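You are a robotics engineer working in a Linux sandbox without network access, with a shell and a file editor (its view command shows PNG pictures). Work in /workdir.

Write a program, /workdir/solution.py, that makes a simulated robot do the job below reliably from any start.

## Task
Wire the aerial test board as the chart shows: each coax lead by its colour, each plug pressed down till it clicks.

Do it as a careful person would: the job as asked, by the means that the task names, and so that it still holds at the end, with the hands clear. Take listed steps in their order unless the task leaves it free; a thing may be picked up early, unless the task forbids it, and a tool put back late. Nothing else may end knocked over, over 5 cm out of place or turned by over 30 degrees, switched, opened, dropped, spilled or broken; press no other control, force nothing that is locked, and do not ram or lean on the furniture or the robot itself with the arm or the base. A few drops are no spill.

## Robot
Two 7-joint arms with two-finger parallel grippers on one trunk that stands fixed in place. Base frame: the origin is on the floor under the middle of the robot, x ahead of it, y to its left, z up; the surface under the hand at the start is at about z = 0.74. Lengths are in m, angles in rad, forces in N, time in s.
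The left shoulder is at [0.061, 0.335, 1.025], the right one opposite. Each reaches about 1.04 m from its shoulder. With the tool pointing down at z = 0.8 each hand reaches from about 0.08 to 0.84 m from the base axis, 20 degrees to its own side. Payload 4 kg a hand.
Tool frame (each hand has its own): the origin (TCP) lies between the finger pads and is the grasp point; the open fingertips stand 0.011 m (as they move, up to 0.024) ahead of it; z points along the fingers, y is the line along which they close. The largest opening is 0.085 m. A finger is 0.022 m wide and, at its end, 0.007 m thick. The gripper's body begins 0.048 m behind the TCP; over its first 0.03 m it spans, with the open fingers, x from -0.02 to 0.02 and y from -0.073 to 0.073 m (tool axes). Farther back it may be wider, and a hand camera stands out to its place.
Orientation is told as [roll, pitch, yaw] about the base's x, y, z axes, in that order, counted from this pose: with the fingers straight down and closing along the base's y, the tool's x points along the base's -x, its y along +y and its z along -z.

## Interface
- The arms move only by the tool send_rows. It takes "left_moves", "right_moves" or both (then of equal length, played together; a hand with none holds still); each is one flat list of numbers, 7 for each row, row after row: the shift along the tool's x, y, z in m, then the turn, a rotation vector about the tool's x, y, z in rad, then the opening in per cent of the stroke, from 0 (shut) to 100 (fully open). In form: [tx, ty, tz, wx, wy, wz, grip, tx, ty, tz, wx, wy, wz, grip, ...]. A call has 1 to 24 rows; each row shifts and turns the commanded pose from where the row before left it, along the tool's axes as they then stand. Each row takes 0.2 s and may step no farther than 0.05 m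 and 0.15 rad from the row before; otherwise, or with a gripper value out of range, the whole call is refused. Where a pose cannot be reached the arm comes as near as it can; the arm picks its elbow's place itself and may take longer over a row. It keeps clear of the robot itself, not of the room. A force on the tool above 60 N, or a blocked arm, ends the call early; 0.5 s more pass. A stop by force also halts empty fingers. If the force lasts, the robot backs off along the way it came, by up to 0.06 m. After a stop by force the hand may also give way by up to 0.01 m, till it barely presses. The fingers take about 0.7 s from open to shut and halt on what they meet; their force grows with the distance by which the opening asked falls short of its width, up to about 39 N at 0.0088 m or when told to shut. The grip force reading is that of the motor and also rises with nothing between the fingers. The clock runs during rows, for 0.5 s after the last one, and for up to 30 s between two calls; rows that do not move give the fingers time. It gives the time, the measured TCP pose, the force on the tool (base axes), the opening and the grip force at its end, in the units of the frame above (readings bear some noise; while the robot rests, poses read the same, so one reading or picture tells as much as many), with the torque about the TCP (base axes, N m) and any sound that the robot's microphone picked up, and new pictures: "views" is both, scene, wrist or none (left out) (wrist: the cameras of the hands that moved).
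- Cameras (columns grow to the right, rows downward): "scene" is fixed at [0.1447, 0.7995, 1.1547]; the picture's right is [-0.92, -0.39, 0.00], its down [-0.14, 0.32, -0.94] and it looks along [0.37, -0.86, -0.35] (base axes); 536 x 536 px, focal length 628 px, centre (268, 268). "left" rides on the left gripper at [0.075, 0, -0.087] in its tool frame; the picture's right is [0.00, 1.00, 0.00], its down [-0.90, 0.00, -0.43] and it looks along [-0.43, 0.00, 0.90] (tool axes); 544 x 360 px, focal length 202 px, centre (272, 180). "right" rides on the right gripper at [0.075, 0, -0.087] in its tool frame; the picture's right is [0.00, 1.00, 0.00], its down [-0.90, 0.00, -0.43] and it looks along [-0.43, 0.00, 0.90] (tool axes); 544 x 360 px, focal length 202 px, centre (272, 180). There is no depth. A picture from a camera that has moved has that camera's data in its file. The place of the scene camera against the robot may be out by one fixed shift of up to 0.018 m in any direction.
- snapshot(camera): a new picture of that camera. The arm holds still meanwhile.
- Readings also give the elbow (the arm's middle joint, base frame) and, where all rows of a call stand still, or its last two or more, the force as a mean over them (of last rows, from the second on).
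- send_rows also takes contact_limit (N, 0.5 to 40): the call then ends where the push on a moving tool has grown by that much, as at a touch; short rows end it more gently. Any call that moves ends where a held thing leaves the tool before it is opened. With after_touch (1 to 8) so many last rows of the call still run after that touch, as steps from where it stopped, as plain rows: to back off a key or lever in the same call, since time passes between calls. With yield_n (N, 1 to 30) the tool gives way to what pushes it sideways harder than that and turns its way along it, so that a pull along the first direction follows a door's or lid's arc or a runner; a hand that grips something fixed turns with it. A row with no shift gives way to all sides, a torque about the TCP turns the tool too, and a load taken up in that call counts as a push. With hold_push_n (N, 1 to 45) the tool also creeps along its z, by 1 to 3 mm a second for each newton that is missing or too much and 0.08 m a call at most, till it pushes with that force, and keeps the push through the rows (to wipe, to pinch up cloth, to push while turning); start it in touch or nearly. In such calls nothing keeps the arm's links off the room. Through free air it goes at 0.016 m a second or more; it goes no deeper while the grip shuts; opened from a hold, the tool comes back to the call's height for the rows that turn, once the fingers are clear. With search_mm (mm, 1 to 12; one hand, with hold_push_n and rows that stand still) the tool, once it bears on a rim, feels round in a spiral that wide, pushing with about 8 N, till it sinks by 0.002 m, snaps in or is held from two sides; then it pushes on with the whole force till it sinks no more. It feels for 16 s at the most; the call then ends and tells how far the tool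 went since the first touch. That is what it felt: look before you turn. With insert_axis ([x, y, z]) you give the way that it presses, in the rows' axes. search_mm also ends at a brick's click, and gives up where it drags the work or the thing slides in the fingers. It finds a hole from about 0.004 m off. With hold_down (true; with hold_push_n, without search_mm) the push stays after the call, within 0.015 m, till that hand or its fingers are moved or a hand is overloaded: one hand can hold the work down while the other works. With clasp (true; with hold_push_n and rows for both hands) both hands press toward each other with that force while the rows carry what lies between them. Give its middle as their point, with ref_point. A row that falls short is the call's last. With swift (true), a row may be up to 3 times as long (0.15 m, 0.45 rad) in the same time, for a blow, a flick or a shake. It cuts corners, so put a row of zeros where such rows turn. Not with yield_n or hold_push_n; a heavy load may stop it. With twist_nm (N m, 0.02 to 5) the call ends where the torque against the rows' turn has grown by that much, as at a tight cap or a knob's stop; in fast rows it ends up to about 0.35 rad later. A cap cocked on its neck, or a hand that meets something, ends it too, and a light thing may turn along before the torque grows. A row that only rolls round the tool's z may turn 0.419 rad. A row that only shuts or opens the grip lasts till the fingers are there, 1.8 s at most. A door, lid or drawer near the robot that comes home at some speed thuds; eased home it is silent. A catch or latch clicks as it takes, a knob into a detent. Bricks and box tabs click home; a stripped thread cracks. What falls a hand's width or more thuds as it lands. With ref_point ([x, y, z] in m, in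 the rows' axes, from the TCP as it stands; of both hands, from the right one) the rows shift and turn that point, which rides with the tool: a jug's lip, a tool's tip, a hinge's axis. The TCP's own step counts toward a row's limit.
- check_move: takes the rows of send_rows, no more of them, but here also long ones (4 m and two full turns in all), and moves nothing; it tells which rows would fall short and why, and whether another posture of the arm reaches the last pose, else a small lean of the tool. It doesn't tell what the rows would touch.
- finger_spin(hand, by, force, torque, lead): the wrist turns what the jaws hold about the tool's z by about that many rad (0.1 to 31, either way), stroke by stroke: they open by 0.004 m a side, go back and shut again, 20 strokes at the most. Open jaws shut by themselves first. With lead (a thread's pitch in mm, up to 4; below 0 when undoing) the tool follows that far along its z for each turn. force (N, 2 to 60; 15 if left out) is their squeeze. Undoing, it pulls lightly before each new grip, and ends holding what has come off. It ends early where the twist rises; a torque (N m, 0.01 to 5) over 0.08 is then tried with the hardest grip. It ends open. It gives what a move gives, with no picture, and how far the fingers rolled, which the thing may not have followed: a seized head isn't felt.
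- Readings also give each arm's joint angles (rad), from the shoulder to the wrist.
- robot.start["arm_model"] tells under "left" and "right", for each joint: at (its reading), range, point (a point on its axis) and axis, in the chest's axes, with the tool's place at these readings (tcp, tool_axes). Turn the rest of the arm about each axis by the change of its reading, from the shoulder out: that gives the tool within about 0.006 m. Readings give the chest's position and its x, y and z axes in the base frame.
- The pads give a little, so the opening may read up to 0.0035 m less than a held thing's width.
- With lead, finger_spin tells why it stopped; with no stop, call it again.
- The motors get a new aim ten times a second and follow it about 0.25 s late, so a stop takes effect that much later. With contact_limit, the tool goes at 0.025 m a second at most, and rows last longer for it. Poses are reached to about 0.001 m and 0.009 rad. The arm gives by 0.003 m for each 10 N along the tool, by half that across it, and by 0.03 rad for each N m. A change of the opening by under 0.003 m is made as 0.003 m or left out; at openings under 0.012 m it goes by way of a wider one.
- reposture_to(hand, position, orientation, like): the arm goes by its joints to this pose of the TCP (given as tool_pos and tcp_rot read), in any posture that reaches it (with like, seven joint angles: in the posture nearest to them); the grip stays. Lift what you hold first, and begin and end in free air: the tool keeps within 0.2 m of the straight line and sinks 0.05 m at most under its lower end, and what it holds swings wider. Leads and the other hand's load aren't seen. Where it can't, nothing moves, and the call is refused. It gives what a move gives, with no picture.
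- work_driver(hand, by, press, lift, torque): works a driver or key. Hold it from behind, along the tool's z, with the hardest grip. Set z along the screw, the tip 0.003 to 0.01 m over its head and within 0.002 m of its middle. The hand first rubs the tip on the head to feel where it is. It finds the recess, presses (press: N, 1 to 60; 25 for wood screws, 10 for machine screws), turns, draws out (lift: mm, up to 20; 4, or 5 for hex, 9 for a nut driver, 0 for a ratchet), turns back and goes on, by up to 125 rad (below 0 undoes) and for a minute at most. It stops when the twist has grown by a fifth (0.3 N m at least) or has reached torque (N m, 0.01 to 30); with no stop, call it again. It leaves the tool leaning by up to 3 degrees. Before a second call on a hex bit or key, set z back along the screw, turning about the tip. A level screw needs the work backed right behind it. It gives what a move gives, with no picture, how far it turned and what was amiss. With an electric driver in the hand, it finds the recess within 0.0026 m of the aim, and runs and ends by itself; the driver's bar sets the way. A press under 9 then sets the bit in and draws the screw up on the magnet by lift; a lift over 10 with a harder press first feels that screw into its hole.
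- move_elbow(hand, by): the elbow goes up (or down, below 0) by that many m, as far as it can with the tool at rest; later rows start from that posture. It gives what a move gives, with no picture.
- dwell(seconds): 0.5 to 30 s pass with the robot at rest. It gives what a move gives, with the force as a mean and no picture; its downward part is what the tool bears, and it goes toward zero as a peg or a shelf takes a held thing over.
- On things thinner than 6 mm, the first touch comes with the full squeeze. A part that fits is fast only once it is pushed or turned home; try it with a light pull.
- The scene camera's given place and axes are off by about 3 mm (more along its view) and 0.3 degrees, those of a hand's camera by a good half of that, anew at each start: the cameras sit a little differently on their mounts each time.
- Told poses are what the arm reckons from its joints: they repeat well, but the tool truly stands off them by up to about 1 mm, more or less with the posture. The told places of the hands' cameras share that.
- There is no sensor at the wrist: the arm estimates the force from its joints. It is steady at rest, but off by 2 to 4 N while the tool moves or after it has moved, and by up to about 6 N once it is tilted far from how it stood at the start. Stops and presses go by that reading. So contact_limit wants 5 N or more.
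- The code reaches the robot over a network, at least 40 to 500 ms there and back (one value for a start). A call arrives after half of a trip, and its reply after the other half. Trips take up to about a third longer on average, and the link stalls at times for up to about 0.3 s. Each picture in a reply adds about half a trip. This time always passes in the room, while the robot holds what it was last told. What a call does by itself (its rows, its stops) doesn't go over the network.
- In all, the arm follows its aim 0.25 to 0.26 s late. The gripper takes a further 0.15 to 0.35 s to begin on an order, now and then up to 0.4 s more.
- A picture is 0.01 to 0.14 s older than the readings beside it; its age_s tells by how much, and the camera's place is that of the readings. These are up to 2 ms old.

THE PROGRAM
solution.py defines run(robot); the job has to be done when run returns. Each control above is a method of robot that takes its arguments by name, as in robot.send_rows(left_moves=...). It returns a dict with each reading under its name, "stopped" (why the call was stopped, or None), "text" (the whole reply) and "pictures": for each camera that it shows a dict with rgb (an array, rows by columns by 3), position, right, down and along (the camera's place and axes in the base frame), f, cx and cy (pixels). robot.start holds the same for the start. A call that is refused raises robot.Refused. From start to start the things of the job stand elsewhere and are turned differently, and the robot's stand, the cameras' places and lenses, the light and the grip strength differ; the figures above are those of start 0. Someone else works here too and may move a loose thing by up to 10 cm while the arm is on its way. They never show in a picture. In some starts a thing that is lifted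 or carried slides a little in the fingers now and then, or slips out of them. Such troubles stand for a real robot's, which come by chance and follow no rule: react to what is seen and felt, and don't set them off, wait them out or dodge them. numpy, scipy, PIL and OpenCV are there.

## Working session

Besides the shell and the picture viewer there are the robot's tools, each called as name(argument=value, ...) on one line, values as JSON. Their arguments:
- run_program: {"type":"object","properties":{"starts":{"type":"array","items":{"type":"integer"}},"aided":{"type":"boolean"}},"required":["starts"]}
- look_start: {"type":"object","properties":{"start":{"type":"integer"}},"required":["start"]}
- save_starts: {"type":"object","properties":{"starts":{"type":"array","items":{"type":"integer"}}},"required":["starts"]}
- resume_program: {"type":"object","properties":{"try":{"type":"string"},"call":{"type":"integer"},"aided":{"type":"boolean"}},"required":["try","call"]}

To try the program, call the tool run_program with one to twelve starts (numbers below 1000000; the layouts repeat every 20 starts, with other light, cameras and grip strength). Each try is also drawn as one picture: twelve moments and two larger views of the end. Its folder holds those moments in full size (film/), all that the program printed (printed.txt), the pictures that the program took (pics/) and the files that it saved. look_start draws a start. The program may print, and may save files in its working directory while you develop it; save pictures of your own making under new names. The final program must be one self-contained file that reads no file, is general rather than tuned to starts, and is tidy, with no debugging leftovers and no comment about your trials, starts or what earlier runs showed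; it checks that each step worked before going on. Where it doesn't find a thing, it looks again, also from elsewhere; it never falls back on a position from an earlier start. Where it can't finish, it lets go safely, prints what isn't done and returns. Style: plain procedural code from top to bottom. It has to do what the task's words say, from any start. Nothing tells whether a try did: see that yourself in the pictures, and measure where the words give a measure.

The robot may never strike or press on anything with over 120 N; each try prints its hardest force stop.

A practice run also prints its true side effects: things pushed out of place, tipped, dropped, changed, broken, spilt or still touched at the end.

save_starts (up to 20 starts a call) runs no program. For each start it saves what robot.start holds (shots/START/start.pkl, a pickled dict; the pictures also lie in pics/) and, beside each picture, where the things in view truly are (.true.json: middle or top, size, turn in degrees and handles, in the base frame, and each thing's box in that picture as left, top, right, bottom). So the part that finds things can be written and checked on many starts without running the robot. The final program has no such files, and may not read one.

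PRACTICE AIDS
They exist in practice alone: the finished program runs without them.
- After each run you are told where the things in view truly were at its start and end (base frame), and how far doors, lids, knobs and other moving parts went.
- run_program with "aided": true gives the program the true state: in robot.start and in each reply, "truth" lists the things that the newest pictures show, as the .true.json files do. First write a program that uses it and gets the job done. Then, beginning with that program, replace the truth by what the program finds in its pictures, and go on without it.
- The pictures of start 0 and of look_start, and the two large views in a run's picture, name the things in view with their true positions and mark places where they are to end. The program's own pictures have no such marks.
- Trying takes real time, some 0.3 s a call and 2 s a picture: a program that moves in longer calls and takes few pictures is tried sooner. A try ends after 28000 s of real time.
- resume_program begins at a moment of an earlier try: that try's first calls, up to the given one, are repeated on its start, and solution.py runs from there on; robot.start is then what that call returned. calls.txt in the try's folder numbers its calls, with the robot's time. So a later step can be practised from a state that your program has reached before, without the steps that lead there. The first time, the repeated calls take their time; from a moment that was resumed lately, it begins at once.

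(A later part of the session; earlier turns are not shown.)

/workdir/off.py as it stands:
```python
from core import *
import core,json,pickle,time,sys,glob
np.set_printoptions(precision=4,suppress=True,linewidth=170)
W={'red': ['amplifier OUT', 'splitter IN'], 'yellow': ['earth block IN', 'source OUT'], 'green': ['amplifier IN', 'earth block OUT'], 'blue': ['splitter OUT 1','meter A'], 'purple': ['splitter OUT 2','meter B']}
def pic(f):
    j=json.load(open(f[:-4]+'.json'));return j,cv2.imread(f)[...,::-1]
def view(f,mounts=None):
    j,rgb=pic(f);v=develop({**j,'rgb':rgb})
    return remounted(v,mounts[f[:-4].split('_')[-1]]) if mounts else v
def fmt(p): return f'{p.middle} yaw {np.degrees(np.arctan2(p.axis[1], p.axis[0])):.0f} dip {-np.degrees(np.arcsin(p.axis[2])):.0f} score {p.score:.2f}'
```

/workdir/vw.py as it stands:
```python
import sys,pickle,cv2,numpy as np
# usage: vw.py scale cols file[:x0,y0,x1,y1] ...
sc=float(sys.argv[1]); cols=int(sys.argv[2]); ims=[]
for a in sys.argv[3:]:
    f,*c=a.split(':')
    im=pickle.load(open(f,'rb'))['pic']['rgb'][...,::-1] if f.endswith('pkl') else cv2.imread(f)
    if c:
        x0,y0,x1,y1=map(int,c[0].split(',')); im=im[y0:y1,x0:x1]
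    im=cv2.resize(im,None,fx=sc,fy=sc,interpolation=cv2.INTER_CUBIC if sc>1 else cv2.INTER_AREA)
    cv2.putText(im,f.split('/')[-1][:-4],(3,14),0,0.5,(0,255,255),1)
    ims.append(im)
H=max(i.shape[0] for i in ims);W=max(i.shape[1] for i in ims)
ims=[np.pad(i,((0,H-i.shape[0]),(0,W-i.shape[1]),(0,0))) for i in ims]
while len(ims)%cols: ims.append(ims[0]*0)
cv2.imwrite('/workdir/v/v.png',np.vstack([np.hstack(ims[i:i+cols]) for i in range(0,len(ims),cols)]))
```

```bash
cd /workdir; sed -n 1,400p src/d_job.py
```

```text
# ---------------------------------------------------------------- finding the board, the chart and the plugs

def side_of(point):
    """The hand on whose side a point lies."""
    return "left" if point[1] > 0 else "right"


def measure_board(job, views):
    """Measure the roughly known board, and the cameras' mounts, on its sockets.  Returns whether they fit.

    The (hand, view) pairs taken on the way are added to the views."""
    for hand in HANDS:
        for turn in (0, 1, -1, 0.5, -0.5):
            yaw = job.board[2] + 0.85 * turn
            views.append((hand, look(job, hand, to_base(job.board, (0.05, 0, 0.26)) - 0.03 * heading(yaw), 0, yaw)))
            if (hand, turn) == ("left", 0):
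                job.board = match_board([views[-1][1]])[0]
            if turn not in (0, 1):
                job.board, mounts, counts = fit_board(job.board, views)
                if counts[hand] >= 18:
                    break
        if counts[hand] < 8:
            return False
    job.mounts = mounts
    return True


def find_board(job):
    """Find the board in the first pictures, or else from other places.  Returns the views taken."""
    views = [(hand, develop(job.robot.start["pictures"][hand])) for hand in HANDS]
    for eye in (None, (0.3, 0.05, 1.2), (0.35, -0.15, 1.15), (0.35, 0.25, 1.15)):
        if eye:
            views = [(side_of(eye), look(job, side_of(eye), np.array(eye)))]
        board, score = match_board([view for _, view in views])
        if score > 0.55:
            job.board, job.chart = board, np.r_[to_base(board, (0.2, 0, 0))[:2], board[2]]
            if measure_board(job, views):
                return [remounted(view, job.mounts[hand]) for hand, view in views]
    raise RuntimeError("the board was not found")


def read_chart(job):
    """Find where the chart stands and which sockets each lead joins."""
    middle = to_base(job.board, (0.25, 0, 0))
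    for u, v, height in ((0.02, 0, 0.29), (0, -0.08, 0.33), (0, 0.08, 0.33), (0.05, 0, 0.26), (-0.06, 0, 0.3)):
        view = look(job, "right", to_base(job.board, (u, v, height)), -0.88, job.board[2])
        chart, score = match_chart([view], (*middle[:2], job.board[2]), (0.12, 0.25, 0.4))
        wiring = read_wiring(view, chart) if score > 0.5 else None
        if wiring:
            job.chart = chart
            job.wiring = wiring
            return
    raise RuntimeError("the chart could not be read")


def plug_spots(job, views, colour):
    """Places on the table where the views show something as thick as a plug in this colour, the plainest first."""
    points = np.vstack([table_clutter(job, view, colour)[::3] for view in views])
    points, spots = points[(points[:, 2] > 0.011) & (points[:, 2] < 0.022), :2], []
    while len(points) > 4 and len(spots) < 2:
        near = cdist(points[::1 + len(points) // 200], points) < 0.06
        near = near[near.sum(1).argmax()]
        spots.append(np.r_[points[near].mean(0), TABLE])
        points = points[~near]
    return spots


def survey(job, colour, tries):
    """Look for a lead's loose plugs, first where they are thought to be, then all over the bench.

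    Returns the plugs and, for each colour, the clutter that lies on the table around them."""
    spots, visited = job.hints[colour] + [to_base(job.board, (u, v, 0)) for u, v in BENCH_SPOTS], []
    while spots and len(visited) < tries:
        spot = spots.pop(0)
        if any(np.linalg.norm(spot - other) < 0.04 for other in visited):
            continue
        visited.append(spot)
        u, v, _ = from_base(job.board, spot)
        middle = to_base(job.board, (max(u - 0.035, -0.13), np.clip(v, RIGHT_WALL + 0.19, LEFT_EDGE - 0.1), 0.26))
        try:
            views = [look(job, side_of(middle), middle + aside * LEFT) for aside in (0.07, -0.07)]
        except RuntimeError:
            continue
        plugs = find_plugs(job, views, colour)
        near = [plug for plug in plugs if np.linalg.norm((plug.middle - spot)[:2]) < 0.1]
        if near:
            return near, {other: table_clutter(job, views[1], other) for other in HUES}
        spots = [np.r_[plug.middle[:2], TABLE] for plug in plugs] + plug_spots(job, views, colour)[:1] + spots
    return [], {}


# ---------------------------------------------------------------- planning

def without(job, name):
    """The job as it stands with this socket empty."""
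    return SimpleNamespace(**{**vars(job), "seated": job.seated - {name}})


def holding(lean, tip, dip, yaw):
    """The stance that puts a held plug's tip at a point, dipped by an angle and pointing against the yaw."""
    axis = plug_axis(yaw + np.pi, dip)
    corner = tip - GRIP_BACK * axis + GRIP_DEPTH * plug_axis(yaw + np.pi, dip + np.pi / 2)
    return np.r_[corner - tool_axes(0, lean - dip, yaw) @ FINGER_CORNER, lean - dip, yaw]


def grasp_yaws(plug):
    """The yaws at which the fingers can close on a plug."""
    yaws = [bearing(-plug.axis)]
    if -plug.axis[2] > np.sin(STEEP):
        yaws += [yaw for yaw in YAWS if abs(plug.axis @ heading(yaw + np.pi / 2)) < 0.3]
    return yaws


def grasp_stance(plug, lean, yaw, away=0.0):
    """The stance that grips a plug, or the one so far back on the way to it."""
    dip = np.arctan2(-plug.axis[2], -plug.axis @ heading(yaw))
    tip = plug.middle + PLUG_MIDDLE * plug_axis(yaw + np.pi, dip) + away * plug_axis(yaw + np.pi, (dip - np.pi) / 2)
    return holding(lean, tip, dip, yaw)


def over_socket(job, name, lean, yaw, height):
    """The stance that holds a plug upright with its tip so high over a socket."""
    return holding(lean, socket_top(job, name) + height * UP, np.pi / 2, yaw)


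def stance_cost(job, hand, stance, gap):
    """How tight a stance is for the hand and the arm; infinite where it cannot be taken."""
    body, fingers = carried(HAND_BALLS, *pose_of(stance)), carried(finger_balls(gap), *pose_of(stance))
    room = clearance(job, hand, body)
    if room < 0.003 or clearance(job, hand, fingers) < 0.0003:
        return np.inf
    costs = free_postures(job, hand, stance)[1]
    pressed = max(0, -cord_clearance(job, np.vstack([body, fingers])))
    return 2 * ramp(room, 0.025, 0.003) + 200 * pressed + costs.min(initial=np.inf) + ramp(len(costs), 16, 0)


def finger_room(plug, yaw, colour, clutter):
    """How far the table is free of leads beside the place where a plug is gripped."""
    room, grip = 1.0, plug.middle - (GRIP_BACK - PLUG_MIDDLE) * plug.axis
    for other, points in clutter.items():
        along, beside, _ = np.abs((points - grip) @ turned(UP, yaw)).T
        room = beside[(along < 0.011) & (beside > (0.013 if other == colour else 0.008))].min(initial=room)
    return room if grip[2] < TABLE + 0.03 else 1.0


def drawn_back(stance, distance):
    """A stance shifted back along the fingers."""
    return shifted(stance, -distance * pose_of(stance)[1][:, 2])


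def seat_costs(job, hand, lean, name):
    """What it costs to come to a socket with each of the yaws."""
    seats = [over_socket(job, name, lean, yaw, -PIN_LENGTH - 0.002) for yaw in YAWS]
    return np.array([stance_cost(job, hand, seat, 0.03) + stance_cost(job, hand, drawn_back(seat, 0.06), 0.03) / 2
                     for seat in seats])


def cord_costs(bearings):
    """What it costs, by yaw and bearing, that the cord has to leave the socket past the hand."""
    return 3 * ramp(-np.cos(np.subtract.outer(YAWS, bearings)), 0, 1)


def round_anchor(anchor, start, end, sense, radius):
    """A way from one point to another round a socket, within a radius of it, and the angle that it sweeps."""
    first = bearing(start - anchor)
    sweep = sense * ((sense * (bearing(end - anchor) - first)) % (2 * np.pi))
    shares = np.linspace(0, 1, 3 + int(abs(sweep) / 0.8))[:-1]
    radii = np.interp(shares, (0, 1), [np.linalg.norm((point - anchor)[:2]) for point in (start, end)]).clip(0, radius)
    return np.array([anchor + reach * heading(first + share * sweep) for share, reach in zip(shares, radii)]), sweep


def other_clutter(clutter, colour):
    """The points of all the other leads."""
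    return np.vstack([np.zeros((0, 3))] + [points for other, points in clutter.items() if other != colour])


def landing_place_cost(job, colour, foot, target, way, others):
    """How poor the table is, this way from a first socket's foot, as a place for the plug that goes to the target."""
    place = foot + np.outer(np.linspace(RESTS[1][0], LANDING_RADIUS, 12), heading(way))
    u, v, _ = from_base(job.board, place).T
    edge = min((u - FRONT_EDGE).min(), (LEFT_EDGE - v).min())
    plate = np.maximum(BOXES["plate"][0] - u, np.abs(v) - BOXES["plate"][3]).min()
    room = clearance(job, "left", np.c_[place + 0.05 * UP, np.zeros(len(place))][3:])
    if edge < 0.025 or plate < -0.01 or room < 0.049:
        return np.inf
    tracks = [np.linspace(foot, place[0], 12)[3:]]
    tracks += [round_anchor(foot, place[0], target, sense, 1)[0] for sense in (1, -1)]
    out, *back = [crossing_cost(job, np.linspace(track[:-1], track[1:], 8).reshape(-1, 3)) for track in tracks]
    tried = sum(ramp(np.linalg.norm(place[-1] - landing), 0.15, 0.03) for landing in job.landed[colour])
    return (2 * ramp(edge, 0.08, 0.025) + 4 * ramp(plate, 0.05, -0.01) + ramp(distance_to(place, others), 0.04, 0)
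            + out / 3 + min(back) + 3 * tried)


def resting_plugs(foot, way, side):
    """How a second plug may come to rest this way from a socket, with the cord bent to a side of the hand."""
    return [SimpleNamespace(middle=np.r_[(foot + radius * heading(way - 0.15 * side))[:2], resting_height(0.35)],
                            axis=plug_axis(way + twist * side, 0.35)) for radius, twist in RESTS]


def fetch_cost(job, plug, seats, others):
    """What it costs at the least to fetch a plug to a socket, given the seat's costs for each hand and lean."""
    yaw = grasp_yaws(plug)[0]
    ways = [stance_cost(job, hand, grasp_stance(plug, lean, yaw), 0.03) + (seat + 0.5 * np.abs(wrap(YAWS - yaw))).min()
            + 5 * (hand != side_of(plug.middle)) for (hand, lean), seat in seats.items()]
    crowding = ramp(distance_to(plug.middle, others[others[:, 2] > 0.01]), 0.045, 0.015)
    return min(20, min(ways) + 4 * crowding + 2 * ramp(abs(yaw), 1.7, 2.6))


def landing_costs(job, colour, first, second, clutter):
    """What it costs to set the second plug down and to fetch it, by the side of the cord's bend and the bearing."""
    foot, target = np.r_[socket_top(job, first)[:2], TABLE], socket_top(job, second)
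    others, later = other_clutter(clutter, colour), SimpleNamespace(**{**vars(job), "seated": job.seated | {first}})
    seats = {(hand, lean): seat_costs(later, hand, lean, second) + cord_costs(bearing(foot - target))
             for hand, lean in product(HANDS, LEANS)}
    costs = np.array([[landing_place_cost(job, colour, foot, target, way, others) for way in BEARINGS]] * 2)
    for row, column in np.argwhere(np.isfinite(costs)):
        plugs = resting_plugs(foot, BEARINGS[column], (-1, 1)[row])
        costs[row, column] += np.mean([fetch_cost(later, plug, seats, others) for plug in plugs])
    return costs


def carry_corners(job, plan):
    """The way of a held plug from just over where it lay to just over its goal.

    A first plug goes up till the second hangs, and sets that down.  A second plug goes round the first."""
    lifted, goal = shifted(grasp_stance(plan.plug, plan.lean, plan.side), 0.04 * UP), plan.goal
    if plan.landing is not None:
        raised = np.r_[plan.plug.middle[:2], TABLE + HANG_HEIGHT + 0.07, plan.tilt, plan.side]
        hang = HANG_AHEAD * heading(goal[4]) + HANG_ASIDE * heading(goal[4] + plan.bend) - HANG_HEIGHT * UP
        hanging = np.r_[plan.landing - hang, plan.tilt, goal[4]]
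        low = np.r_[plan.landing + 0.11 * heading(bearing(goal[:3] - plan.landing)) + 0.15 * UP, plan.tilt, goal[4]]
        return [lifted, raised, shifted(hanging, 0.07 * UP), shifted(hanging, -0.03 * UP), low,
                shifted(goal, 0.05 * UP)]
    before, radius = shifted(drawn_back(goal, 0.05), 0.025 * UP), 0.12 if plan.tilt else 0.09
    points = round_anchor(socket_top(job, plan.anchor), plan.start, before[:3], plan.sense, radius)[0]
    yaws = np.linspace(plan.side, goal[4], len(points) + 1)
    around = [np.r_[point[:2], TABLE + 0.16, plan.tilt, yaw] for point, yaw in zip(points, yaws)]
    return [lifted, *around, before, shifted(goal, 0.03 * UP)]


def socket_goals(job, colour, clutter, chance):
    """The ways to end a carry on a socket's rim: each a hand, its lean and its stance, with a cost.

    For a first plug there is also a cost for each of the bearings at which the second may be set down."""
    goals = []
    for socket, other in (job.wiring[colour], job.wiring[colour][::-1]):
        if socket in job.seated:
            continue
        if other in job.seated:
            cords, landings = cord_costs(bearing(socket_top(job, other) - socket_top(job, socket))), [None] * len(YAWS)
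        else:
            places = landing_costs(job, colour, socket, other, clutter) + [chance() for _ in BEARINGS]
            cords, landings = 0, cord_costs(BEARINGS)[:, None] + places
        for hand, lean in product(HANDS, LEANS):
            goals += [dict(cost=cost, hand=hand, lean=lean, goal=over_socket(job, socket, lean, yaw, 0), socket=socket,
                           anchor=other, landing=None, landings=row)
                      for yaw, cost, row in zip(YAWS, seat_costs(job, hand, lean, socket) + cords, landings)]
    return [goal for goal in goals if np.isfinite(goal["cost"])]


def table_goals(job, colour, clutter, chance):
    """The ways to end a carry on the table, at places where a plug is easy to take."""
    waiting = [spot for other in HUES if other != colour and unwired(job, other) for spot in job.hints[other][:1]]
    others = np.vstack([other_clutter(clutter, colour)] + waiting)
    side = np.sign(sum(SOCKETS[name][1] for name in job.wiring[colour]) + 0.1)
    goals = []
    for u, v in product((-0.09, -0.04, 0.01), (0.29, 0.37, 0.45, -0.29, -0.37, -0.45)):
        tip = to_base(job.board, (u, v, PLUG_RADIUS))
        cost = stance_cost(job, side_of(tip), holding(LEANS[0], tip, 0, 0), 0.03) + (v * side < 0) + chance()
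        cost += 2 * ramp(distance_to(tip + np.outer((0.03, 0.12), AHEAD), others), 0.08, 0.02)
        goals += [dict(cost=cost + abs(lean - SLIGHT_LEANS[1]), hand=hand, lean=lean, goal=holding(lean, tip, 0, 0),
                       socket=None, anchor=None, landing=np.r_[(tip + 0.17 * AHEAD)[:2], TABLE], landings=None)
                  for hand, lean in product(HANDS, np.r_[LEANS, SLIGHT_LEANS])]
    return [goal for goal in goals if np.isfinite(goal["cost"])]


def cord_bend(job, colour, plug, plugs, yaw, clutter):
    """The way, counted from the hand's yaw, in which the hairpin bend of the cord will lead from the upright plug."""
    if plug.socket:
        return job.bends.get(colour, yaw + np.pi / 2) - yaw
    points = np.array([other.middle for other in plugs]) if len(plugs) > 1 else clutter[colour]
    along, beside, _ = ((points - plug.middle) @ turned(UP, yaw)).T
    near = (np.abs(beside) > 0.012) & (np.hypot(along - 0.04, beside) < 0.14)
    return np.copysign(np.pi / 2, np.sign(beside[near]).sum())


def grasp_options(job, colour, plugs, clutter, hand, lean):
    """The ways for a hand to take one of the plugs: each a plug, the hand's yaw and its opening, with a cost."""
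    options = []
    for plug in plugs:
        for yaw in grasp_yaws(plug):
            room = finger_room(plug, yaw, colour, clutter)
            gap = np.clip(2 * (room - 0.009), 0.023, 0.032)
            at, over = (stance_cost(job, hand, grasp_stance(plug, lean, yaw, away), gap) for away in (0, HOVER))
            cost = (at + over / 2 + 4 * ramp(room, 0.024, 0.014) + 4 * ramp(room, 0.014, 0.01) + 5 * (1 - plug.score)
                    + 2 * abs(plug.axis[2]) + 5 * abs(plug.axis @ heading(yaw + np.pi / 2)))
            if np.isfinite(cost):
                bend = cord_bend(job, colour, plug, plugs, yaw, clutter)
                options.append(dict(cost=cost, plug=plug, start=plug.middle, side=yaw, gap=gap, bend=bend))
    return options


def first_plan(job, plan):
    """Finish the plan for a first plug.  The second only stays where it is set down if the cord bends that way."""
    plan.goal = np.r_[plan.goal[:4], plan.side + wrap(plan.goal[4] - plan.side)]
    if plan.landings is not None:
        side = np.copysign(1, np.sin(plan.bend))
        against = np.abs(wrap(BEARINGS - plan.goal[4] - plan.bend + 0.45 * side))
        costs = plan.landings[int(side > 0)] + 10 * ramp(against, 0.15, 1.6)
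        foot = np.r_[socket_top(job, plan.socket)[:2], TABLE]
        plan.landing = foot + LANDING_RADIUS * heading(BEARINGS[costs.argmin()])
        plan.cost += costs.min()


def second_plan(job, plan):
    """Finish the plan for a second plug.  The hand turns so that the cord never has to pass behind it."""
    anchor, target = socket_top(job, plan.anchor), socket_top(job, plan.socket)
    before = drawn_back(plan.goal, 0.05)[:3]
    sweep = round_anchor(anchor, plan.start, before, plan.sense, 1)[1]
    sweep += wrap(bearing(target - anchor) - bearing(before - anchor))
    swivel = wrap(bearing(anchor - target) - plan.goal[4]) - wrap(bearing(anchor - plan.start) - plan.side)
    plan.goal = np.r_[plan.goal[:4], plan.side + sweep - swivel]
    stances = route(carry_corners(job, plan)[:-1])
    pressed = -cord_clearance(job, hand_balls(stances[::2]))
    plan.cost += 0.15 * abs(sweep + swivel) + crossing_cost(job, stances) + 60 * pressed.clip(0).mean()


def all_plans(job, colour, plugs, goals, clutter, chance):
    """Every pair of a grasp and a goal, the cheapest first."""
    ways = {(goal["hand"], goal["lean"]) for goal in goals}
    grasps = {way: grasp_options(job, colour, plugs, clutter, *way) for way in ways}
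    plans = []
    for goal in goals:
        anchored = goal["anchor"] in job.seated
        for grasp, sense in product(grasps[goal["hand"], goal["lean"]], (1, -1) if anchored else (0,)):
            plan = SimpleNamespace(**{**grasp, **goal, "cost": grasp["cost"] + goal["cost"]}, sense=sense, tilt=0)
            if anchored:
                second_plan(job, plan)
            else:
                first_plan(job, plan)
            plan.cost += 0.5 * abs(plan.goal[4] - plan.side) + chance()
            plans.append(plan)
    return sorted((plan for plan in plans if np.isfinite(plan.cost)), key=lambda plan: plan.cost)


def high_over(plan):
    """The stance from which the hand comes down on its plug, clear of the cords."""
    return shifted(grasp_stance(plan.plug, plan.lean, plan.side, HOVER), 0.08 * UP)


def plan_postures(job, plan):
    """The postures in which the arm carries a plan through in one sweep, or None."""
    corners = carry_corners(job, plan)
    if clearance(job, plan.hand, hand_balls(route(corners))).min() < 0.015:
        return None
    approach = [high_over(plan)] + [grasp_stance(plan.plug, plan.lean, plan.side, away) for away in (HOVER, 0)]
    return route_postures(job, plan.hand, route(approach + corners + [shifted(plan.goal, -0.01 * UP)], 0.04), False)


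def choose_plan(job, colour, plugs, goals, clutter, chance):
    """The cheapest plan that an arm can carry through, with the hand upright on the way or else tilted; or None."""
    for plan, tilt in product(all_plans(job, colour, plugs, goals, clutter, chance)[:100], (0, -0.4)):
        plan.tilt = tilt
        postures = plan_postures(job, plan)
        if postures is not None:
            plan.posture = postures[0]
            return plan
    return None


# ---------------------------------------------------------------- handling

def holds_plug(job, hand):
    return abs(job.reply[hand + "_finger_gap"] - 2 * PLUG_RADIUS) < 0.0015


def check_grip(job, hand):
    if not holds_plug(job, hand):
        raise RuntimeError("the plug slipped out of the fingers")


def aimed_stance(job, hand):
    return np.r_[job.aims[hand][0], tool_angles(job.aims[hand][1])[1:]]


def let_go(job, hand, gap):
    """Open a little, draw back along the fingers and upward, then open wide."""
    set_fingers(job, hand, gap, 5)
    back = drawn_back(aimed_stance(job, hand), 0.045)
    move(job, hand, back, gap, step=0.015)
    move(job, hand, shifted(drawn_back(back, 0.04), 0.06 * UP), gap)
    set_fingers(job, hand, STROKE)


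def sight_plug(job, colour, plan):
    """Measure the chosen plug again from close by, from both sides of it."""
    hover, views = grasp_stance(plan.plug, plan.lean, plan.side, HOVER), []
    for aside in (0.04, -0.04):
        stance = shifted(hover, aside * heading(plan.side + np.pi / 2))
        if clearance(job, plan.hand, hand_balls([stance], STROKE)).min() < 0.008:
```

```bash
cd /workdir; sed -n 401,790p src/d_job.py; cat dev.py; cat t_y.py
```

```text
            stance = hover
        move(job, plan.hand, stance, STROKE)
        views.append(snapshot(job, plan.hand))
    axis = plan.plug.axis
    plug = fit_plug(views, [bench_mask(job, view, colour) for view in views], plan.plug.middle,
                    [(bearing(axis), -np.arcsin(axis[2]))])
    if not plug or plug.score < 0.6 or np.linalg.norm(plug.middle - plan.start) > 0.012 or plug.axis @ axis < 0.9:
        raise RuntimeError("the plug no longer lies where it was seen")
    plan.plug = plug
    if -plug.axis[2] < np.sin(STEEP):
        plan.side += wrap(grasp_yaws(plug)[0] - plan.side)


def make_room(job, plan, grasp):
    """Push aside what lies against a plug: open the fingers where they have met it, then astride the plug's cord."""
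    behind = shifted(grasp, 0.029 * heading(plan.side))
    if clearance(job, plan.hand, hand_balls([grasp, behind], 0.06)).min() > 0:
        lean_down(job, plan.hand, np.zeros((6, 3)), 0.06, hold_push_n=5)
        move(job, plan.hand, shifted(grasp, 0.03 * UP), 0.06)
        move(job, plan.hand, shifted(behind, 0.02 * UP), 0.014, still=4)
        move(job, plan.hand, behind, 0.014, contact_limit=8)
        lean_down(job, plan.hand, np.zeros((6, 3)), 0.06, hold_push_n=5)
        move(job, plan.hand, shifted(behind, 0.03 * UP), 0.06)


def pick_up(job, plan):
    """From over the plug, grip it and lift it a little: off the table, or out of its socket."""
    hand, grasp, source = plan.hand, grasp_stance(plan.plug, plan.lean, plan.side), plan.plug.socket
    move(job, hand, grasp_stance(plan.plug, plan.lean, plan.side, HOVER - 0.01), plan.gap, still=2)
    move(job, hand, grasp_stance(plan.plug, plan.lean, plan.side, 0.02), plan.gap)
    if not move(job, hand, grasp, plan.gap, contact_limit=10):
        if source is None:
            make_room(job, plan, grasp)
        raise RuntimeError("something was in the fingers' way")
    set_fingers(job, hand, 0, 6)
    if not holds_plug(job, hand):
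        raise RuntimeError("the plug was not gripped cleanly")
    pops = job.pops
    move(job, hand, shifted(grasp, 0.04 * UP), 0, step=0.008)
    if source and (job.pops > pops or holds_plug(job, hand)):
        job.seated.discard(source)
        job.home.discard(source)
    check_grip(job, hand)


def slide_in_hand(job, colour, plan):
    """How far the held plug has slid toward its tip, as far as the hand's camera can tell."""
    check_grip(job, plan.hand)
    view, (position, axes) = snapshot(job, plan.hand), measured_pose(job, plan.hand)
    upright = holding(plan.lean, np.zeros(3), np.pi / 2, 0)
    into_hand = axes @ pose_of(upright)[1].T
    shift, score = plug_shift(view, colour, position + into_hand @ (PLUG_MIDDLE * UP - upright[:3]), into_hand @ -UP)
    if score < 0.2:
        return 0
    if not -0.013 < shift < 0.012:
        raise RuntimeError("the plug does not sit rightly in the fingers")
    return shift


def push_down(job, hand, depth, force):
    """Go straight down, slowly, till the push has grown by this force.  Returns the hand's height."""
    move(job, hand, shifted(aimed_stance(job, hand), -depth * UP), 0, step=0.0015, contact_limit=force)
    job.aims[hand] = measured_pose(job, hand)
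    return job.aims[hand][0][2]


def lean_down(job, hand, shifts, gap, **options):
    """Make these shifts while the hand bears straight down.  Returns the hand's height."""
    axes = job.aims[hand][1]
    rows = [np.r_[shift @ axes, 0, 0, 0] for shift in shifts]
    send(job, hand, rows, gap, None, insert_axis=(-UP @ axes).tolist(), **options)
    return job.aims[hand][0][2]


def place_hand(job, hand, stance):
    """Go to a stance close by, wherever the last push has left the hand."""
    if not swing(job, hand, pose_of(stance), joints(job, hand)):
        move(job, hand, stance, job.reply[hand + "_finger_gap"] * (not holds_plug(job, hand)))


def at_neck(job, name, lean, yaw):
    """The stance with the fingers' lowest edge at the neck of a plug that stands unclicked in a socket."""
    pitch = lean - np.pi / 2
    edge = tool_axes(0, pitch, yaw) @ (FINGER_CORNER * [-1, 1, 1])
    return np.r_[socket_top(job, name) + NECK_HEIGHT * UP - edge, pitch, yaw]


def height_in_socket(job, hand, colour, name):
    """How far over its seat the hand's camera sees a plug in a socket, or None."""
    shift, score = plug_shift(snapshot(job, hand), colour, seated_middle(job, name) + CATCH * UP, -UP)
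    return CATCH - shift if score > 0.45 else None


def push_by_neck(job, hand, name, neck, ahead):
    """Bear on the shoulder of a plug that leans so far ahead in its socket, and sway it till it clicks."""
    clicks = job.clicks
    place_hand(job, hand, shifted(neck, ahead * heading(neck[4])))
    if set_fingers(job, hand, 0, 6) < 0.012:
        height = lean_down(job, hand, np.zeros((5, 3)), 0, hold_push_n=23)
        for sway in np.copysign(1, ahead) * np.array(SWAYS):
            for _ in range(8):
                way = neck[:3] + turned(UP, neck[4]) @ np.r_[sway, 0] - job.aims[hand][0]
                way[2] = 0
                if (job.clicks > clicks or height < neck[2] - 0.013 or np.linalg.norm(way) < 0.001
                        or job.reply[hand + "_ft_force"] @ unit(way) < -9):
                    break
                height = lean_down(job, hand, np.outer([0.001, 0.001, 0], unit(way)), 0, hold_push_n=23)
        lean_down(job, hand, np.zeros((2, 3)), 0.012, hold_push_n=6)
    if job.clicks > clicks:
        job.home.add(name)


def push_by_barrel(job, hand, stance):
    """Push a held plug that has entered its socket.  The arm gives way forward under load, so the hand aims back."""
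    clicks = job.clicks
    for ahead in PUSH_OFFSETS:
        height = job.aims[hand][0][2]
        if job.clicks == clicks and height > stance[2] - 0.014:
            place_hand(job, hand, np.r_[(stance[:3] + ahead * heading(stance[4]))[:2], height, stance[3:]])
            push_down(job, hand, height - stance[2] + 0.028, 25)


def press_home(job, colour, plan):
    """Put the held plug into its socket, by feel if need be, and push till it clicks."""
    hand, clicks = plan.hand, job.clicks
    for width in (3, 5, 8):
        place_hand(job, hand, shifted(plan.goal, 0.018 * UP))
        if np.linalg.norm((measured_pose(job, hand)[0] - plan.goal[:3])[:2]) > 0.004:
            raise RuntimeError(f"the {hand} arm does not reach the socket")
        rim = shifted(plan.goal, slide_in_hand(job, colour, plan) * UP)
        move(job, hand, shifted(rim, 0.005 * UP), 0, step=0.005, contact_limit=8)
        if push_down(job, hand, 0.018, 8) > rim[2] - 0.0035 and holds_plug(job, hand):
            lean_down(job, hand, np.zeros((5, 3)), 0, hold_push_n=9, search_mm=width)
        check_grip(job, hand)
        found = job.aims[hand][0] - rim[:3]
        if found[2] < -0.002 and np.linalg.norm(found[:2]) < 0.008 and job.clicks == clicks:
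            push_by_barrel(job, hand, shifted(rim, found * [0.4, 0.4, 0]))
            if job.clicks == clicks and found[2] < -0.0035 and np.linalg.norm(found[:2]) < 0.0035:
                if (height_in_socket(job, hand, colour, plan.socket) or 0) < CATCH + 0.003:
                    break
        if job.clicks > clicks:
            break
        move(job, hand, shifted(aimed_stance(job, hand), 0.02 * UP), 0, step=0.008)
    else:
        raise RuntimeError("the plug did not go into its socket")
    job.seated.add(plan.socket)
    if job.clicks > clicks:
        job.home.add(plan.socket)
    else:
        ahead = np.clip((job.aims[hand][0] - plan.goal[:3]) @ heading(plan.goal[4]) + 0.0015, -0.004, 0.005)
        set_fingers(job, hand, 0.023, 5)
        push_by_neck(job, hand, plan.socket, at_neck(job, plan.socket, plan.lean, plan.goal[4]), ahead)


def press_again(job, colour, name, chance):
    """Look closely at a plug that stands in its socket unclicked, and push it down."""
    costs = [(cost + chance(), hand, lean, yaw) for hand, lean in product(HANDS, LEANS)
             for yaw, cost in zip(YAWS, seat_costs(without(job, name), hand, lean, name))]
    for cost, hand, lean, yaw in sorted(costs)[:20]:
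        neck = at_neck(job, name, lean, yaw)
        postures = route_postures(job, hand, route([drawn_back(neck, HOVER), neck]), False)
        if np.isfinite(cost) and postures is not None:
            break
    else:
        raise RuntimeError(f"no hand reaches the plug in {name}")
    rest(job, other_hand(hand))
    travel(job, hand, drawn_back(neck, HOVER), postures[0])
    try:
        move(job, hand, drawn_back(neck, HOVER - 0.01), 0.032, still=2)
        move(job, hand, neck, 0.032, contact_limit=8)
        seen = height_in_socket(job, hand, colour, name)
        if seen is None or seen > 2.5 * CATCH:
            job.seated.remove(name)
        else:
            push_by_neck(job, hand, name, neck, 0.001)
    finally:
        let_go(job, hand, 0.032)
    if name not in job.home:
        raise RuntimeError(f"the plug in {name} did not click")


def put_down(job, plan):
    """Lay a held plug on the table again: a first plug on the landing place, a second where it lay."""
    here, corners = aimed_stance(job, plan.hand), carry_corners(job, plan)
    nearest = np.argmin([np.linalg.norm(corner[:3] - here[:3]) for corner in corners])
    here[4] = corners[nearest][4] + wrap(here[4] - corners[nearest][4])
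    way = corners[nearest::-1]
    if plan.landing is not None:
        over = holding(plan.lean, plan.landing + (0.04 + PLUG_RADIUS) * UP, 0, corners[-1][4])
        way = [corners[nearest], corners[-2], over]
    follow(job, plan.hand, [here] + way)
    move(job, plan.hand, shifted(way[-1], -0.038 * UP), 0, contact_limit=8)


def carry_out(job, colour, plan):
    """Go to the planned plug, grip it, bring it to its goal and leave it there."""
    rest(job, other_hand(plan.hand))
    travel(job, plan.hand, high_over(plan), plan.posture)
    if plan.plug.socket is None:
        job.hints[colour] = [np.r_[plan.plug.middle[:2], TABLE]]
        sight_plug(job, colour, plan)
    try:
        pick_up(job, plan)
        job.bends.pop(colour, None)
        follow(job, plan.hand, carry_corners(job, plan))
        if plan.landing is not None:
            if plan.plug.socket is None:
                job.bends[colour] = plan.goal[4] + plan.bend
            job.landed[colour].append(plan.landing)
            job.hints[colour] = [np.r_[(0.6 * plan.landing + 0.4 * plan.goal[:3])[:2], TABLE]]
        if plan.socket:
            press_home(job, colour, plan)
        else:
            move(job, plan.hand, shifted(plan.goal, 0.002 * UP), 0, contact_limit=8)
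    except RuntimeError:
        if holds_plug(job, plan.hand):
            put_down(job, plan)
        job.hints[colour] = [np.r_[job.aims[plan.hand][0][:2], TABLE]] + job.hints[colour]
        raise
    finally:
        let_go(job, plan.hand, plan.gap)


def seat_again(job, colour, name, clutter, chance):
    """Draw the plug out of a socket and seat it afresh; a loose second plug is set down anew on the way.

    That needs the way in which the cord bends.  Where it is not known, the lead is laid out on the table instead."""
    middle = seated_middle(job, name) + (0 if name in job.home else CATCH) * UP
    plug, emptied = SimpleNamespace(middle=middle, axis=-UP, score=1.0, socket=name), without(job, name)
    known = colour in job.bends or job.seated.issuperset(job.wiring[colour])
    for goals in (socket_goals, table_goals) if known else (table_goals, socket_goals):
        plan = choose_plan(emptied, colour, [plug], goals(emptied, colour, clutter, chance), clutter, chance)
        if plan:
            return carry_out(job, colour, plan)
    raise RuntimeError(f"no hand can take the plug in {name}")


# ---------------------------------------------------------------- the job

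def advance_lead(job, colour, stuck, chance):
    """Seat one more plug of a lead.  If there is no way to, or if the job is stuck on it, lay the lead anew."""
    anchors = [name for name in job.wiring[colour] if name in job.seated]
    unclicked = [name for name in anchors if name not in job.home]
    if unclicked and stuck:
        return seat_again(job, colour, unclicked[0], {}, chance)
    if unclicked:
        return press_again(job, colour, unclicked[0], chance)
    plugs, clutter = survey(job, colour, 4 if anchors else 10)
    plan = None
    if plugs and not stuck:
        plan = choose_plan(job, colour, plugs, socket_goals(job, colour, clutter, chance), clutter, chance)
    if not plan and anchors:
        return seat_again(job, colour, anchors[0], clutter, chance)
    if not plugs:
        raise RuntimeError("no loose plug was found")
    plan = plan or choose_plan(job, colour, plugs, table_goals(job, colour, clutter, chance), clutter, chance)
    if not plan:
        raise RuntimeError("no hand can take a plug")
    return carry_out(job, colour, plan)


def board_views(job):
    """Views of the sockets from the left, from the right and from above, as (side, view) with 0 for above."""
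    views = []
    for side in (1, -1, 0):
        for u, pitch in ((-0.13, -0.55), (-0.11, -0.4), (-0.09, -0.2)) if side else ((-0.03, 0),):
            eye = to_base(job.board, (u, 0.16 * side, 0.19 if side else 0.36))
            try:
                views.append((side, look(job, HANDS[side < 0], eye, pitch, job.board[2] - 0.5 * side)))
                break
            except RuntimeError:
                continue
    return views


def apparent_heights(job):
    """How far over their seats the plugs are seen.  Those whose sockets show empty are left out."""
    views, heights = board_views(job), {}
    for colour, ends in job.wiring.items():
        for name in job.seated.intersection(ends):
            fits = [(side, *plug_shift(view, colour, seated_middle(job, name), -UP)) for side, view in views]
            empty = any(socket_pixel(view, socket_top(job, name)) is not None for _, view in views)
            if not empty or any(score > 0.45 for _, _, score in fits):
                heights[name] = np.mean([-shift for side, shift, score in fits if side and score > 0.6] or CATCH / 2)
    return heights


def take_stock(job):
    """Each click is a plug gone home and each pop one come out.  After a pop, look which plug it was."""
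    if len(job.home) > job.clicks - job.pops:
        heights = apparent_heights(job)
        job.seated, job.home = set(heights), job.home.intersection(heights)
        while len(job.home) > max(0, job.clicks - job.pops):
            job.doubted.append(max(job.home, key=lambda name: heights[name] - CATCH * job.doubted.count(name)))
            job.home.remove(job.doubted[-1])
    if len(job.seated) == job.clicks - job.pops:
        job.home = set(job.seated)


def unwired(job, colour):
    """The sockets of a lead in which no plug has clicked home."""
    return [name for name in job.wiring[colour] if name not in job.home]


def wire_lead(job, colour, dice):
    """Seat both plugs of a lead.  Chance adds to the costs of later attempts, so that these take other ways."""
    failures = 0
    for attempt in range(9):
        take_stock(job)
        if not unwired(job, colour):
            return
        try:
            advance_lead(job, colour, failures % 3 == 2, lambda: 0.7 * max(0, attempt - 1) * dice.random())
            failures = 0
        except (RuntimeError, ValueError) as trouble:
            print(f"{colour} lead: {trouble}")
            failures += 1


def lead_order(job):
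    """From right to left, first the leads to the back row, then those that arch over them along the front row."""
    places = {colour: np.array([SOCKETS[name] for name in ends]) for colour, ends in job.wiring.items()}
    return sorted(places, key=lambda colour: (-places[colour][:, 0].max(), places[colour][:, 1].min()))


def clear_hands(job):
    """Bring both hands up and away from the board."""
    for hand in HANDS:
        try:
            rest(job, hand)
        except RuntimeError as trouble:
            print(trouble)


def wire_board(job):
    """Wire the leads in their order.  One that comes out again is the next; one that fails waits for the others."""
    dice, failed = np.random.default_rng(0), dict.fromkeys(job.wiring, 0)
    for _ in range(20):
        if len(job.home) == len(SOCKETS):
            clear_hands(job)
        take_stock(job)
        left = [colour for colour in lead_order(job) if unwired(job, colour)]
        if not left:
            return
        colour = min(left, key=failed.get)
        wire_lead(job, colour, dice)
        failed[colour] += bool(unwired(job, colour))


def new_job(robot):
    """What is known before the first look."""
    job = SimpleNamespace(
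        robot=robot, reply=robot.start, arms={hand: arm_model(robot.start, hand) for hand in HANDS},
        mounts={hand: np.zeros(6) for hand in HANDS},  # each camera's mounting error
        board=np.array(WORK_MIDDLE), chart=np.add(WORK_MIDDLE, (0.2, 0, 0)),  # to keep clear of, till they are found
        wiring={},  # for each colour, its two sockets
        hints={},  # for each colour, where its loose plugs are thought to be
        bends={},  # for each colour, the way in which the cord bends from its first plug
        landed={colour: [] for colour in HUES},  # where its second plug has been set down so far
        seated=set(), home=set(),  # the sockets in which a plug stands, and those in which it has clicked
        doubted=[],  # the sockets that have been blamed for a pop
        clicks=0, pops=0)
    job.aims = {hand: measured_pose(job, hand) for hand in HANDS}
    job.idle = {hand: arm_balls(job.arms[hand], joints(job, hand)[None])[0] for hand in HANDS}
    return job


def run(robot):
    job = new_job(robot)
    try:
        views = find_board(job)
        read_chart(job)
        job.hints = {colour: plug_spots(job, views, colour) for colour in HUES}
        wire_board(job)
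    except (RuntimeError, ValueError) as trouble:
        print(f"stopped: {trouble}")
    clear_hands(job)
    missing = [f"{colour} to {name}" for colour in job.wiring for name in unwired(job, colour)]
    if missing or not job.wiring:
        print("not done:", ", ".join(missing) or "no lead is wired")
    else:
        print("done: all leads are wired as the chart shows, and every plug has clicked")


# ================================================================ DEV HOOKS
import time as _time, pickle as _pickle, traceback as _tb
np.set_printoptions(precision=4, suppress=True, linewidth=200)
_LOG = open('log.txt', 'w')
_S = SimpleNamespace(t=0, n=0, pic=0, job=None, plan=None, truth=[], t0=_time.time(), colour=None)
WATCH = False
def log(*a): print(f'[{_S.t:6.1f} #{_S.n}]', *a, file=_LOG, flush=True)
def _tp(colour):
    return [(np.array(t['centre']), t['yaw'] - 90, 90 - t['tilt']) for t in _S.truth if t['name'] == colour + ' coax plug']
def _fmt(p): return f'{p.middle} yaw {np.degrees(np.arctan2(p.axis[1], p.axis[0])):.0f} dip {-np.degrees(np.arcsin(p.axis[2])):.0f} score {p.score:.2f}'
def _err(p, colour):
    T = _tp(colour)
    if not T: return ''
    c, y, d = min(T, key=lambda t: np.linalg.norm(t[0] - p.middle))
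    return f' ERR {np.round((p.middle - c) * 1000, 1)} dyaw {np.degrees(wrap(np.arctan2(p.axis[1], p.axis[0]) - np.radians(y))):.0f} truedip {d}'
class _Proxy:
    def __init__(s, robot): s._r = robot; s.start = robot.start; s.Refused = robot.Refused
    def __getattr__(s, name):
        def call(**k):
            try: r = getattr(s._r, name)(**k)
            except s.Refused as e: log('REFUSED', name, e, np.round(k.get('position', 0), 3), np.round(k.get('like', 0), 2)); raise
            _S.n += 1; _S.t = r.get('time_s', _S.t)
            if r.get('pictures'):
                _S.truth = r.get('truth', []); _S.pic += 1
            extra = [l for l in r['text'].split('\n') if l and not l.startswith(('left_', 'right_', 'chest', 'time_s')) and 'joints allow' not in l]
            h = k.get('hand') or ('left' if 'left_moves' in k else 'right')
            if name == 'snapshot': log('   snap', k['camera'], 'pic', _S.pic, [l for l in extra if 'heard' in l])
            else:
                dq = np.abs(np.array(r[h + '_joint angles']) - k['like']).max() if 'like' in k else 0
                log('  ', name[:4], h[0], r[h + '_tool_pos'], np.degrees(r[h + '_tcp_rot']).round(), 'F', r[h + '_ft_force'], 'gap', r[h + '_finger_gap'], 'G', r[h + '_grasp_force'], f'dq{dq:.2f}' if dq > .2 else '', ' | '.join(extra)[:400], 'Q', np.round(r[h + '_joint angles'], 2))
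            return r
        return call
def _wrapf(name, before=None, after=None):
    f = globals()[name]
    def g(*a, **k):
        if before: before(*a, **k)
        r = f(*a, **k)
        if after: after(r, *a, **k)
        return r
    globals()[name] = g
def _inhand(job, hand, cam):
    cam and listen(job, job.robot.snapshot(camera=cam)); p, R = measured_pose(job, hand); plan = _S.plan
    st = grasp_stance(plan.plug, plan.lean, plan.side); want = (plan.plug.middle - st[:3]) @ pose_of(st)[1]
    for c, y, d in _tp(_S.colour):
        if np.linalg.norm(c - p) < 0.04: log('INHAND off', np.round(((c - p) @ R - want) * 1000, 1), 'dip', d, 'want %.0f' % np.degrees(plan.lean - tool_angles(R)[1]))
        else: log('OTHER', c, 'rel', (c - p) @ turned(UP, tool_angles(R)[2]), 'yaw', y, 'dip', d)
def _a_board(r, job): _S.job = job; log('BOARD', job.board, job.mounts)
_wrapf('find_board', after=_a_board)
_wrapf('fit_board', after=lambda r, *a: log('fit_board', r[0], r[2]))
_wrapf('match_chart', after=lambda r, *a: log('match_chart', r, [t for t in _S.truth if 'chart' in t['name']]))
_wrapf('find_plugs', after=lambda r, job, v, c: [log('FOUND', c, _fmt(p) + _err(p, c)) for p in r] or log('FOUND none', c, _tp(c)))
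def _b_seat(job, colour, *a):
    _S.colour = colour; _pickle.dump(({k: v for k, v in vars(job).items() if k != 'robot'}, _S.n), open(f'state_{_S.n}.pkl', 'wb')); log('=== SEAT', colour, 'real %.0f' % (_time.time() - _S.t0))
_wrapf('advance_lead', before=_b_seat)
def _a_plan(p, job, *a):
    _S.plan = p
    if not p: return log('PLAN NONE')
    log('PLAN', p.hand, p.socket, 'tilt', p.tilt, 'cost %.1f lean %.0f gyaw %.0f yaw %.0f gap %.3f' % (p.cost, *np.degrees([p.lean, p.side, p.goal[4]]), p.gap), 'land', p.landing if p.landing is None else p.landing[:2], 'plug', p.plug.middle, 'sense', p.sense, 'bend %.0f' % np.degrees(wrap(p.bend)), 'top', socket_top(job, p.socket)[:2] if p.socket else '')
_wrapf('choose_plan', after=_a_plan)
_wrapf('seat_again', before=lambda job, c, n, *a: log('AGAIN', c, n))
_wrapf('sight_plug', after=lambda r, job, c, plan: log('SIGHT', _fmt(plan.plug) + _err(plan.plug, c)))
def _a_pick(r, job, plan):
    if WATCH: _inhand(job, plan.hand, plan.hand)
_wrapf('pick_up', after=_a_pick)
def _a_swing(r, job, hand, *a):
    if WATCH > 1 and holds_plug(job, hand): _inhand(job, hand, 'scene')
_wrapf('swing', after=_a_swing)
def _a_slide(r, job, c, plan): log('SLIDE %.1f' % (r * 1000)); _inhand(job, plan.hand, None)
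_wrapf('slide_in_hand', after=_a_slide)
_wrapf('plug_shift', after=lambda r, v, c, m, a: log('shift', _S.colour, m, np.round(r, 4)))
_wrapf('lean_down', before=lambda *a, **k: 'search_mm' in k and log('FEEL_', k))
_wrapf('push_by_neck', before=lambda *a: log('ROCK_', a[2]))
_wrapf('press_again', before=lambda job, c, n, *a: log('REPRESS', n))
_wrapf('height_in_socket', after=lambda r, job, h, c, n: log('HEIGHT', r, 'true', [np.round(p[0] - seated_middle(job, n), 4) for p in _tp(c) if np.linalg.norm(p[0] - seated_middle(job, n)) < .03]))
_wrapf('press_home', after=lambda r, job, c, plan: log('PRESSED off', np.round((measured_pose(job, plan.hand)[0] - plan.goal[:3]) * 1000 + [0, 0, 10], 1), 'UNCLICKED' if plan.socket not in job.home else ''))
_wrapf('apparent_heights', after=lambda r, job: log('CHECKED', len(r), {k: round(float(v) * 1000, 1) for k, v in r.items() if v > .0015}))
_wrapf('make_room', before=lambda *a: log('MAKEROOM'))
_print = print
def print(*a, **k):
    if not k: log('PRINT', *a)
    _print(*a, **k)
_run = run
RESUME = None
def _resume(robot):
    state, _S.n = _pickle.load(open(RESUME, 'rb')); job = SimpleNamespace(robot=robot, **state); _S.job = job
    job.home = getattr(job, 'home', None) or job.seated - set(getattr(job, 'raised', ())); job.doubted = []; job.pops = job.clicks - len(job.home); job.bends = {k: v for k, v in job.bends.items() if k in HUES}; wire_board(job); [rest(job, h) for h in HANDS]; print('left', [unwired(job, c) for c in job.wiring])
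def run(robot):
    try: (_resume if RESUME else _run)(_Proxy(robot))
    except Exception: log(_tb.format_exc()); raise
    finally: log('END real %.0f' % (_time.time() - _S.t0))
from core import *
import core,pickle,re,sys
from ds import *
import ds
np.set_printoptions(precision=3,suppress=True,linewidth=170)
def views_of(run,calls):
    P=pics('runs/'+run);out=[]
    L=open(f'runs/{run}/log.txt').read()
    for c in calls:
        m=re.search(rf'#{c}\].*snap (\w+) pic (\d+)',L);out.append((m[1],P[int(m[2])-1]))
    return out
def state(run,n):
    f=f'runs/{run}/state_{n}.pkl'
    if not os.path.exists(f): print('no state',f,file=sys.stderr);f=sorted(glob.glob(f'runs/{run}/state_*.pkl'),key=lambda f:abs(int(f.split('_')[-1][:-4])-n))[0]
    return SimpleNamespace(**pickle.load(open(f,'rb'))[0])
if __name__=='__main__':
    job=state('023_start1',157)
    for calls in ((183,185),(187,189)):
        V=[view(f,job.mounts) for h,f in views_of('023_start1',calls)]
        for v in V:
            for p in ([0.354,0.335,0.749],[0.355,0.292,0.749]):
                c,r=np.rint(project(v,np.array(p))).astype(int);s=np.s_[r-4:r+5,c-4:c+5]
                print(c,r,[np.percentile(x[s],[10,50,90]).round(2) for x in (v.hue,v.saturation,v.brightness,bench_mask(job,v,'yellow'))])
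        print([(p.middle,p.score) for p in find_plugs(job,V,'yellow')])
        cv2.imwrite('v/m%d.png'%calls[0],np.hstack([bench_mask(job,v,'yellow') for v in V])*255)
```

```bash
cd /workdir; grep -n "match_chart\|BOARD\|snap" runs/045_start145/log.txt | cut -c1-330; python vw.py 1 2 runs/045_start145/pics/028_right.png runs/045_start145/pics/031_right.png runs/045_start145/pics/035_right.png runs/045_start145/pics/000_scene.png; cat ds.py
```

```text
4:[   8.2 #4]    snap left pic 1 []
6:[  11.2 #6]    snap left pic 2 []
9:[  16.5 #9]    snap left pic 3 []
15:[  28.6 #14]    snap right pic 4 []
18:[  33.5 #17]    snap right pic 5 []
21:[  38.6 #20]    snap right pic 6 []
23:[  38.6 #20] BOARD [0.4693 0.0141 0.0022] {'left': array([-0.0003,  0.0002, -0.0011,  0.001 , -0.0027, -0.0025]), 'right': array([-0.0006, -0.0002,  0.0019, -0.0034, -0.0002,  0.0024])}
25:[  42.9 #22]    snap right pic 7 []
26:[  42.9 #22] match_chart (array([ 0.646 , -0.092 ,  0.2622]), np.float64(0.4820846589776369)) [{'name': 'wiring chart', 'centre': [0.803, -0.07, 0.873], 'size': [0.42, 0.193, 0.265], 'yaw': -90.0, 'tilt': 0, 'foot_top_z': [0.74, 1.005]}]
28:[  44.6 #24]    snap right pic 8 []
29:[  44.6 #24] match_chart (array([ 0.702 , -0.0787,  0.0522]), np.float64(0.5257283969296638)) [{'name': 'wiring chart', 'centre': [0.803, -0.07, 0.873], 'size': [0.42, 0.193, 0.265], 'yaw': -90.0, 'tilt': 0, 'foot_top_z': [0.74, 1.005]}]
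31:[  47.3 #26]    snap right pic 9 []
32:[  47.3 #26] match_chart (array([ 0.626 , -0.048 ,  0.0822]), np.float64(0.20094490182484182)) [{'name': 'wiring chart', 'centre': [0.803, -0.07, 0.873], 'size': [0.42, 0.193, 0.265], 'yaw': -90.0, 'tilt': 0, 'foot_top_z': [0.74, 1.005]}]
34:[  49.4 #28]    snap right pic 10 []
35:[  49.4 #28] match_chart (array([ 0.7033, -0.0733,  0.0222]), np.float64(0.7685059447028691)) [{'name': 'wiring chart', 'centre': [0.803, -0.07, 0.873], 'size': [0.42, 0.193, 0.265], 'yaw': -90.0, 'tilt': 0, 'foot_top_z': [0.74, 1.005]}]
37:[  51.6 #30]    snap right pic 11 []
38:[  51.6 #30] match_chart (array([ 0.6833, -0.0293, -0.0578]), np.float64(0.25643044436502466)) [{'name': 'wiring chart', 'centre': [0.803, -0.07, 0.873], 'size': [0.42, 0.193, 0.265], 'yaw': -90.0, 'tilt': 0, 'foot_top_z': [0.74, 1.005]}]
from off import *
import re,os
from t_f3 import mounts
def pics(run):
    return [f for f in sorted(glob.glob(run+'/pics/*.png'),key=lambda f:int(os.path.basename(f).split('_')[0])) if not os.path.basename(f).startswith('000')]
def sights(run,key='SIGHT'):
    """(colour, files, true middle, true dip, est middle, yaw, dip)"""
    P=pics(run);out=[];last=[];colour=None
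    for l in open(run+'/log.txt'):
        m=re.search(r'=== SEAT (\w+)',l)
        if m: colour=m[1]
        m=re.search(r'snap (left|right) pic (\d+)',l)
        if m: last=last[-1:]+[P[int(m[2])-1]]
        m=re.search(key+r' .*?\[(.*?)\] yaw (\S+) dip (\S+) score (\S+) ERR \[(.*?)\] dyaw \S+ truedip (\S+)',l)
        if m:
            e=np.array(m[1].split(),float);out.append((colour,list(last),e-np.array(m[5].split(),float)/1000,float(m[6]),e,float(m[2]),float(m[3])))
    return out
```

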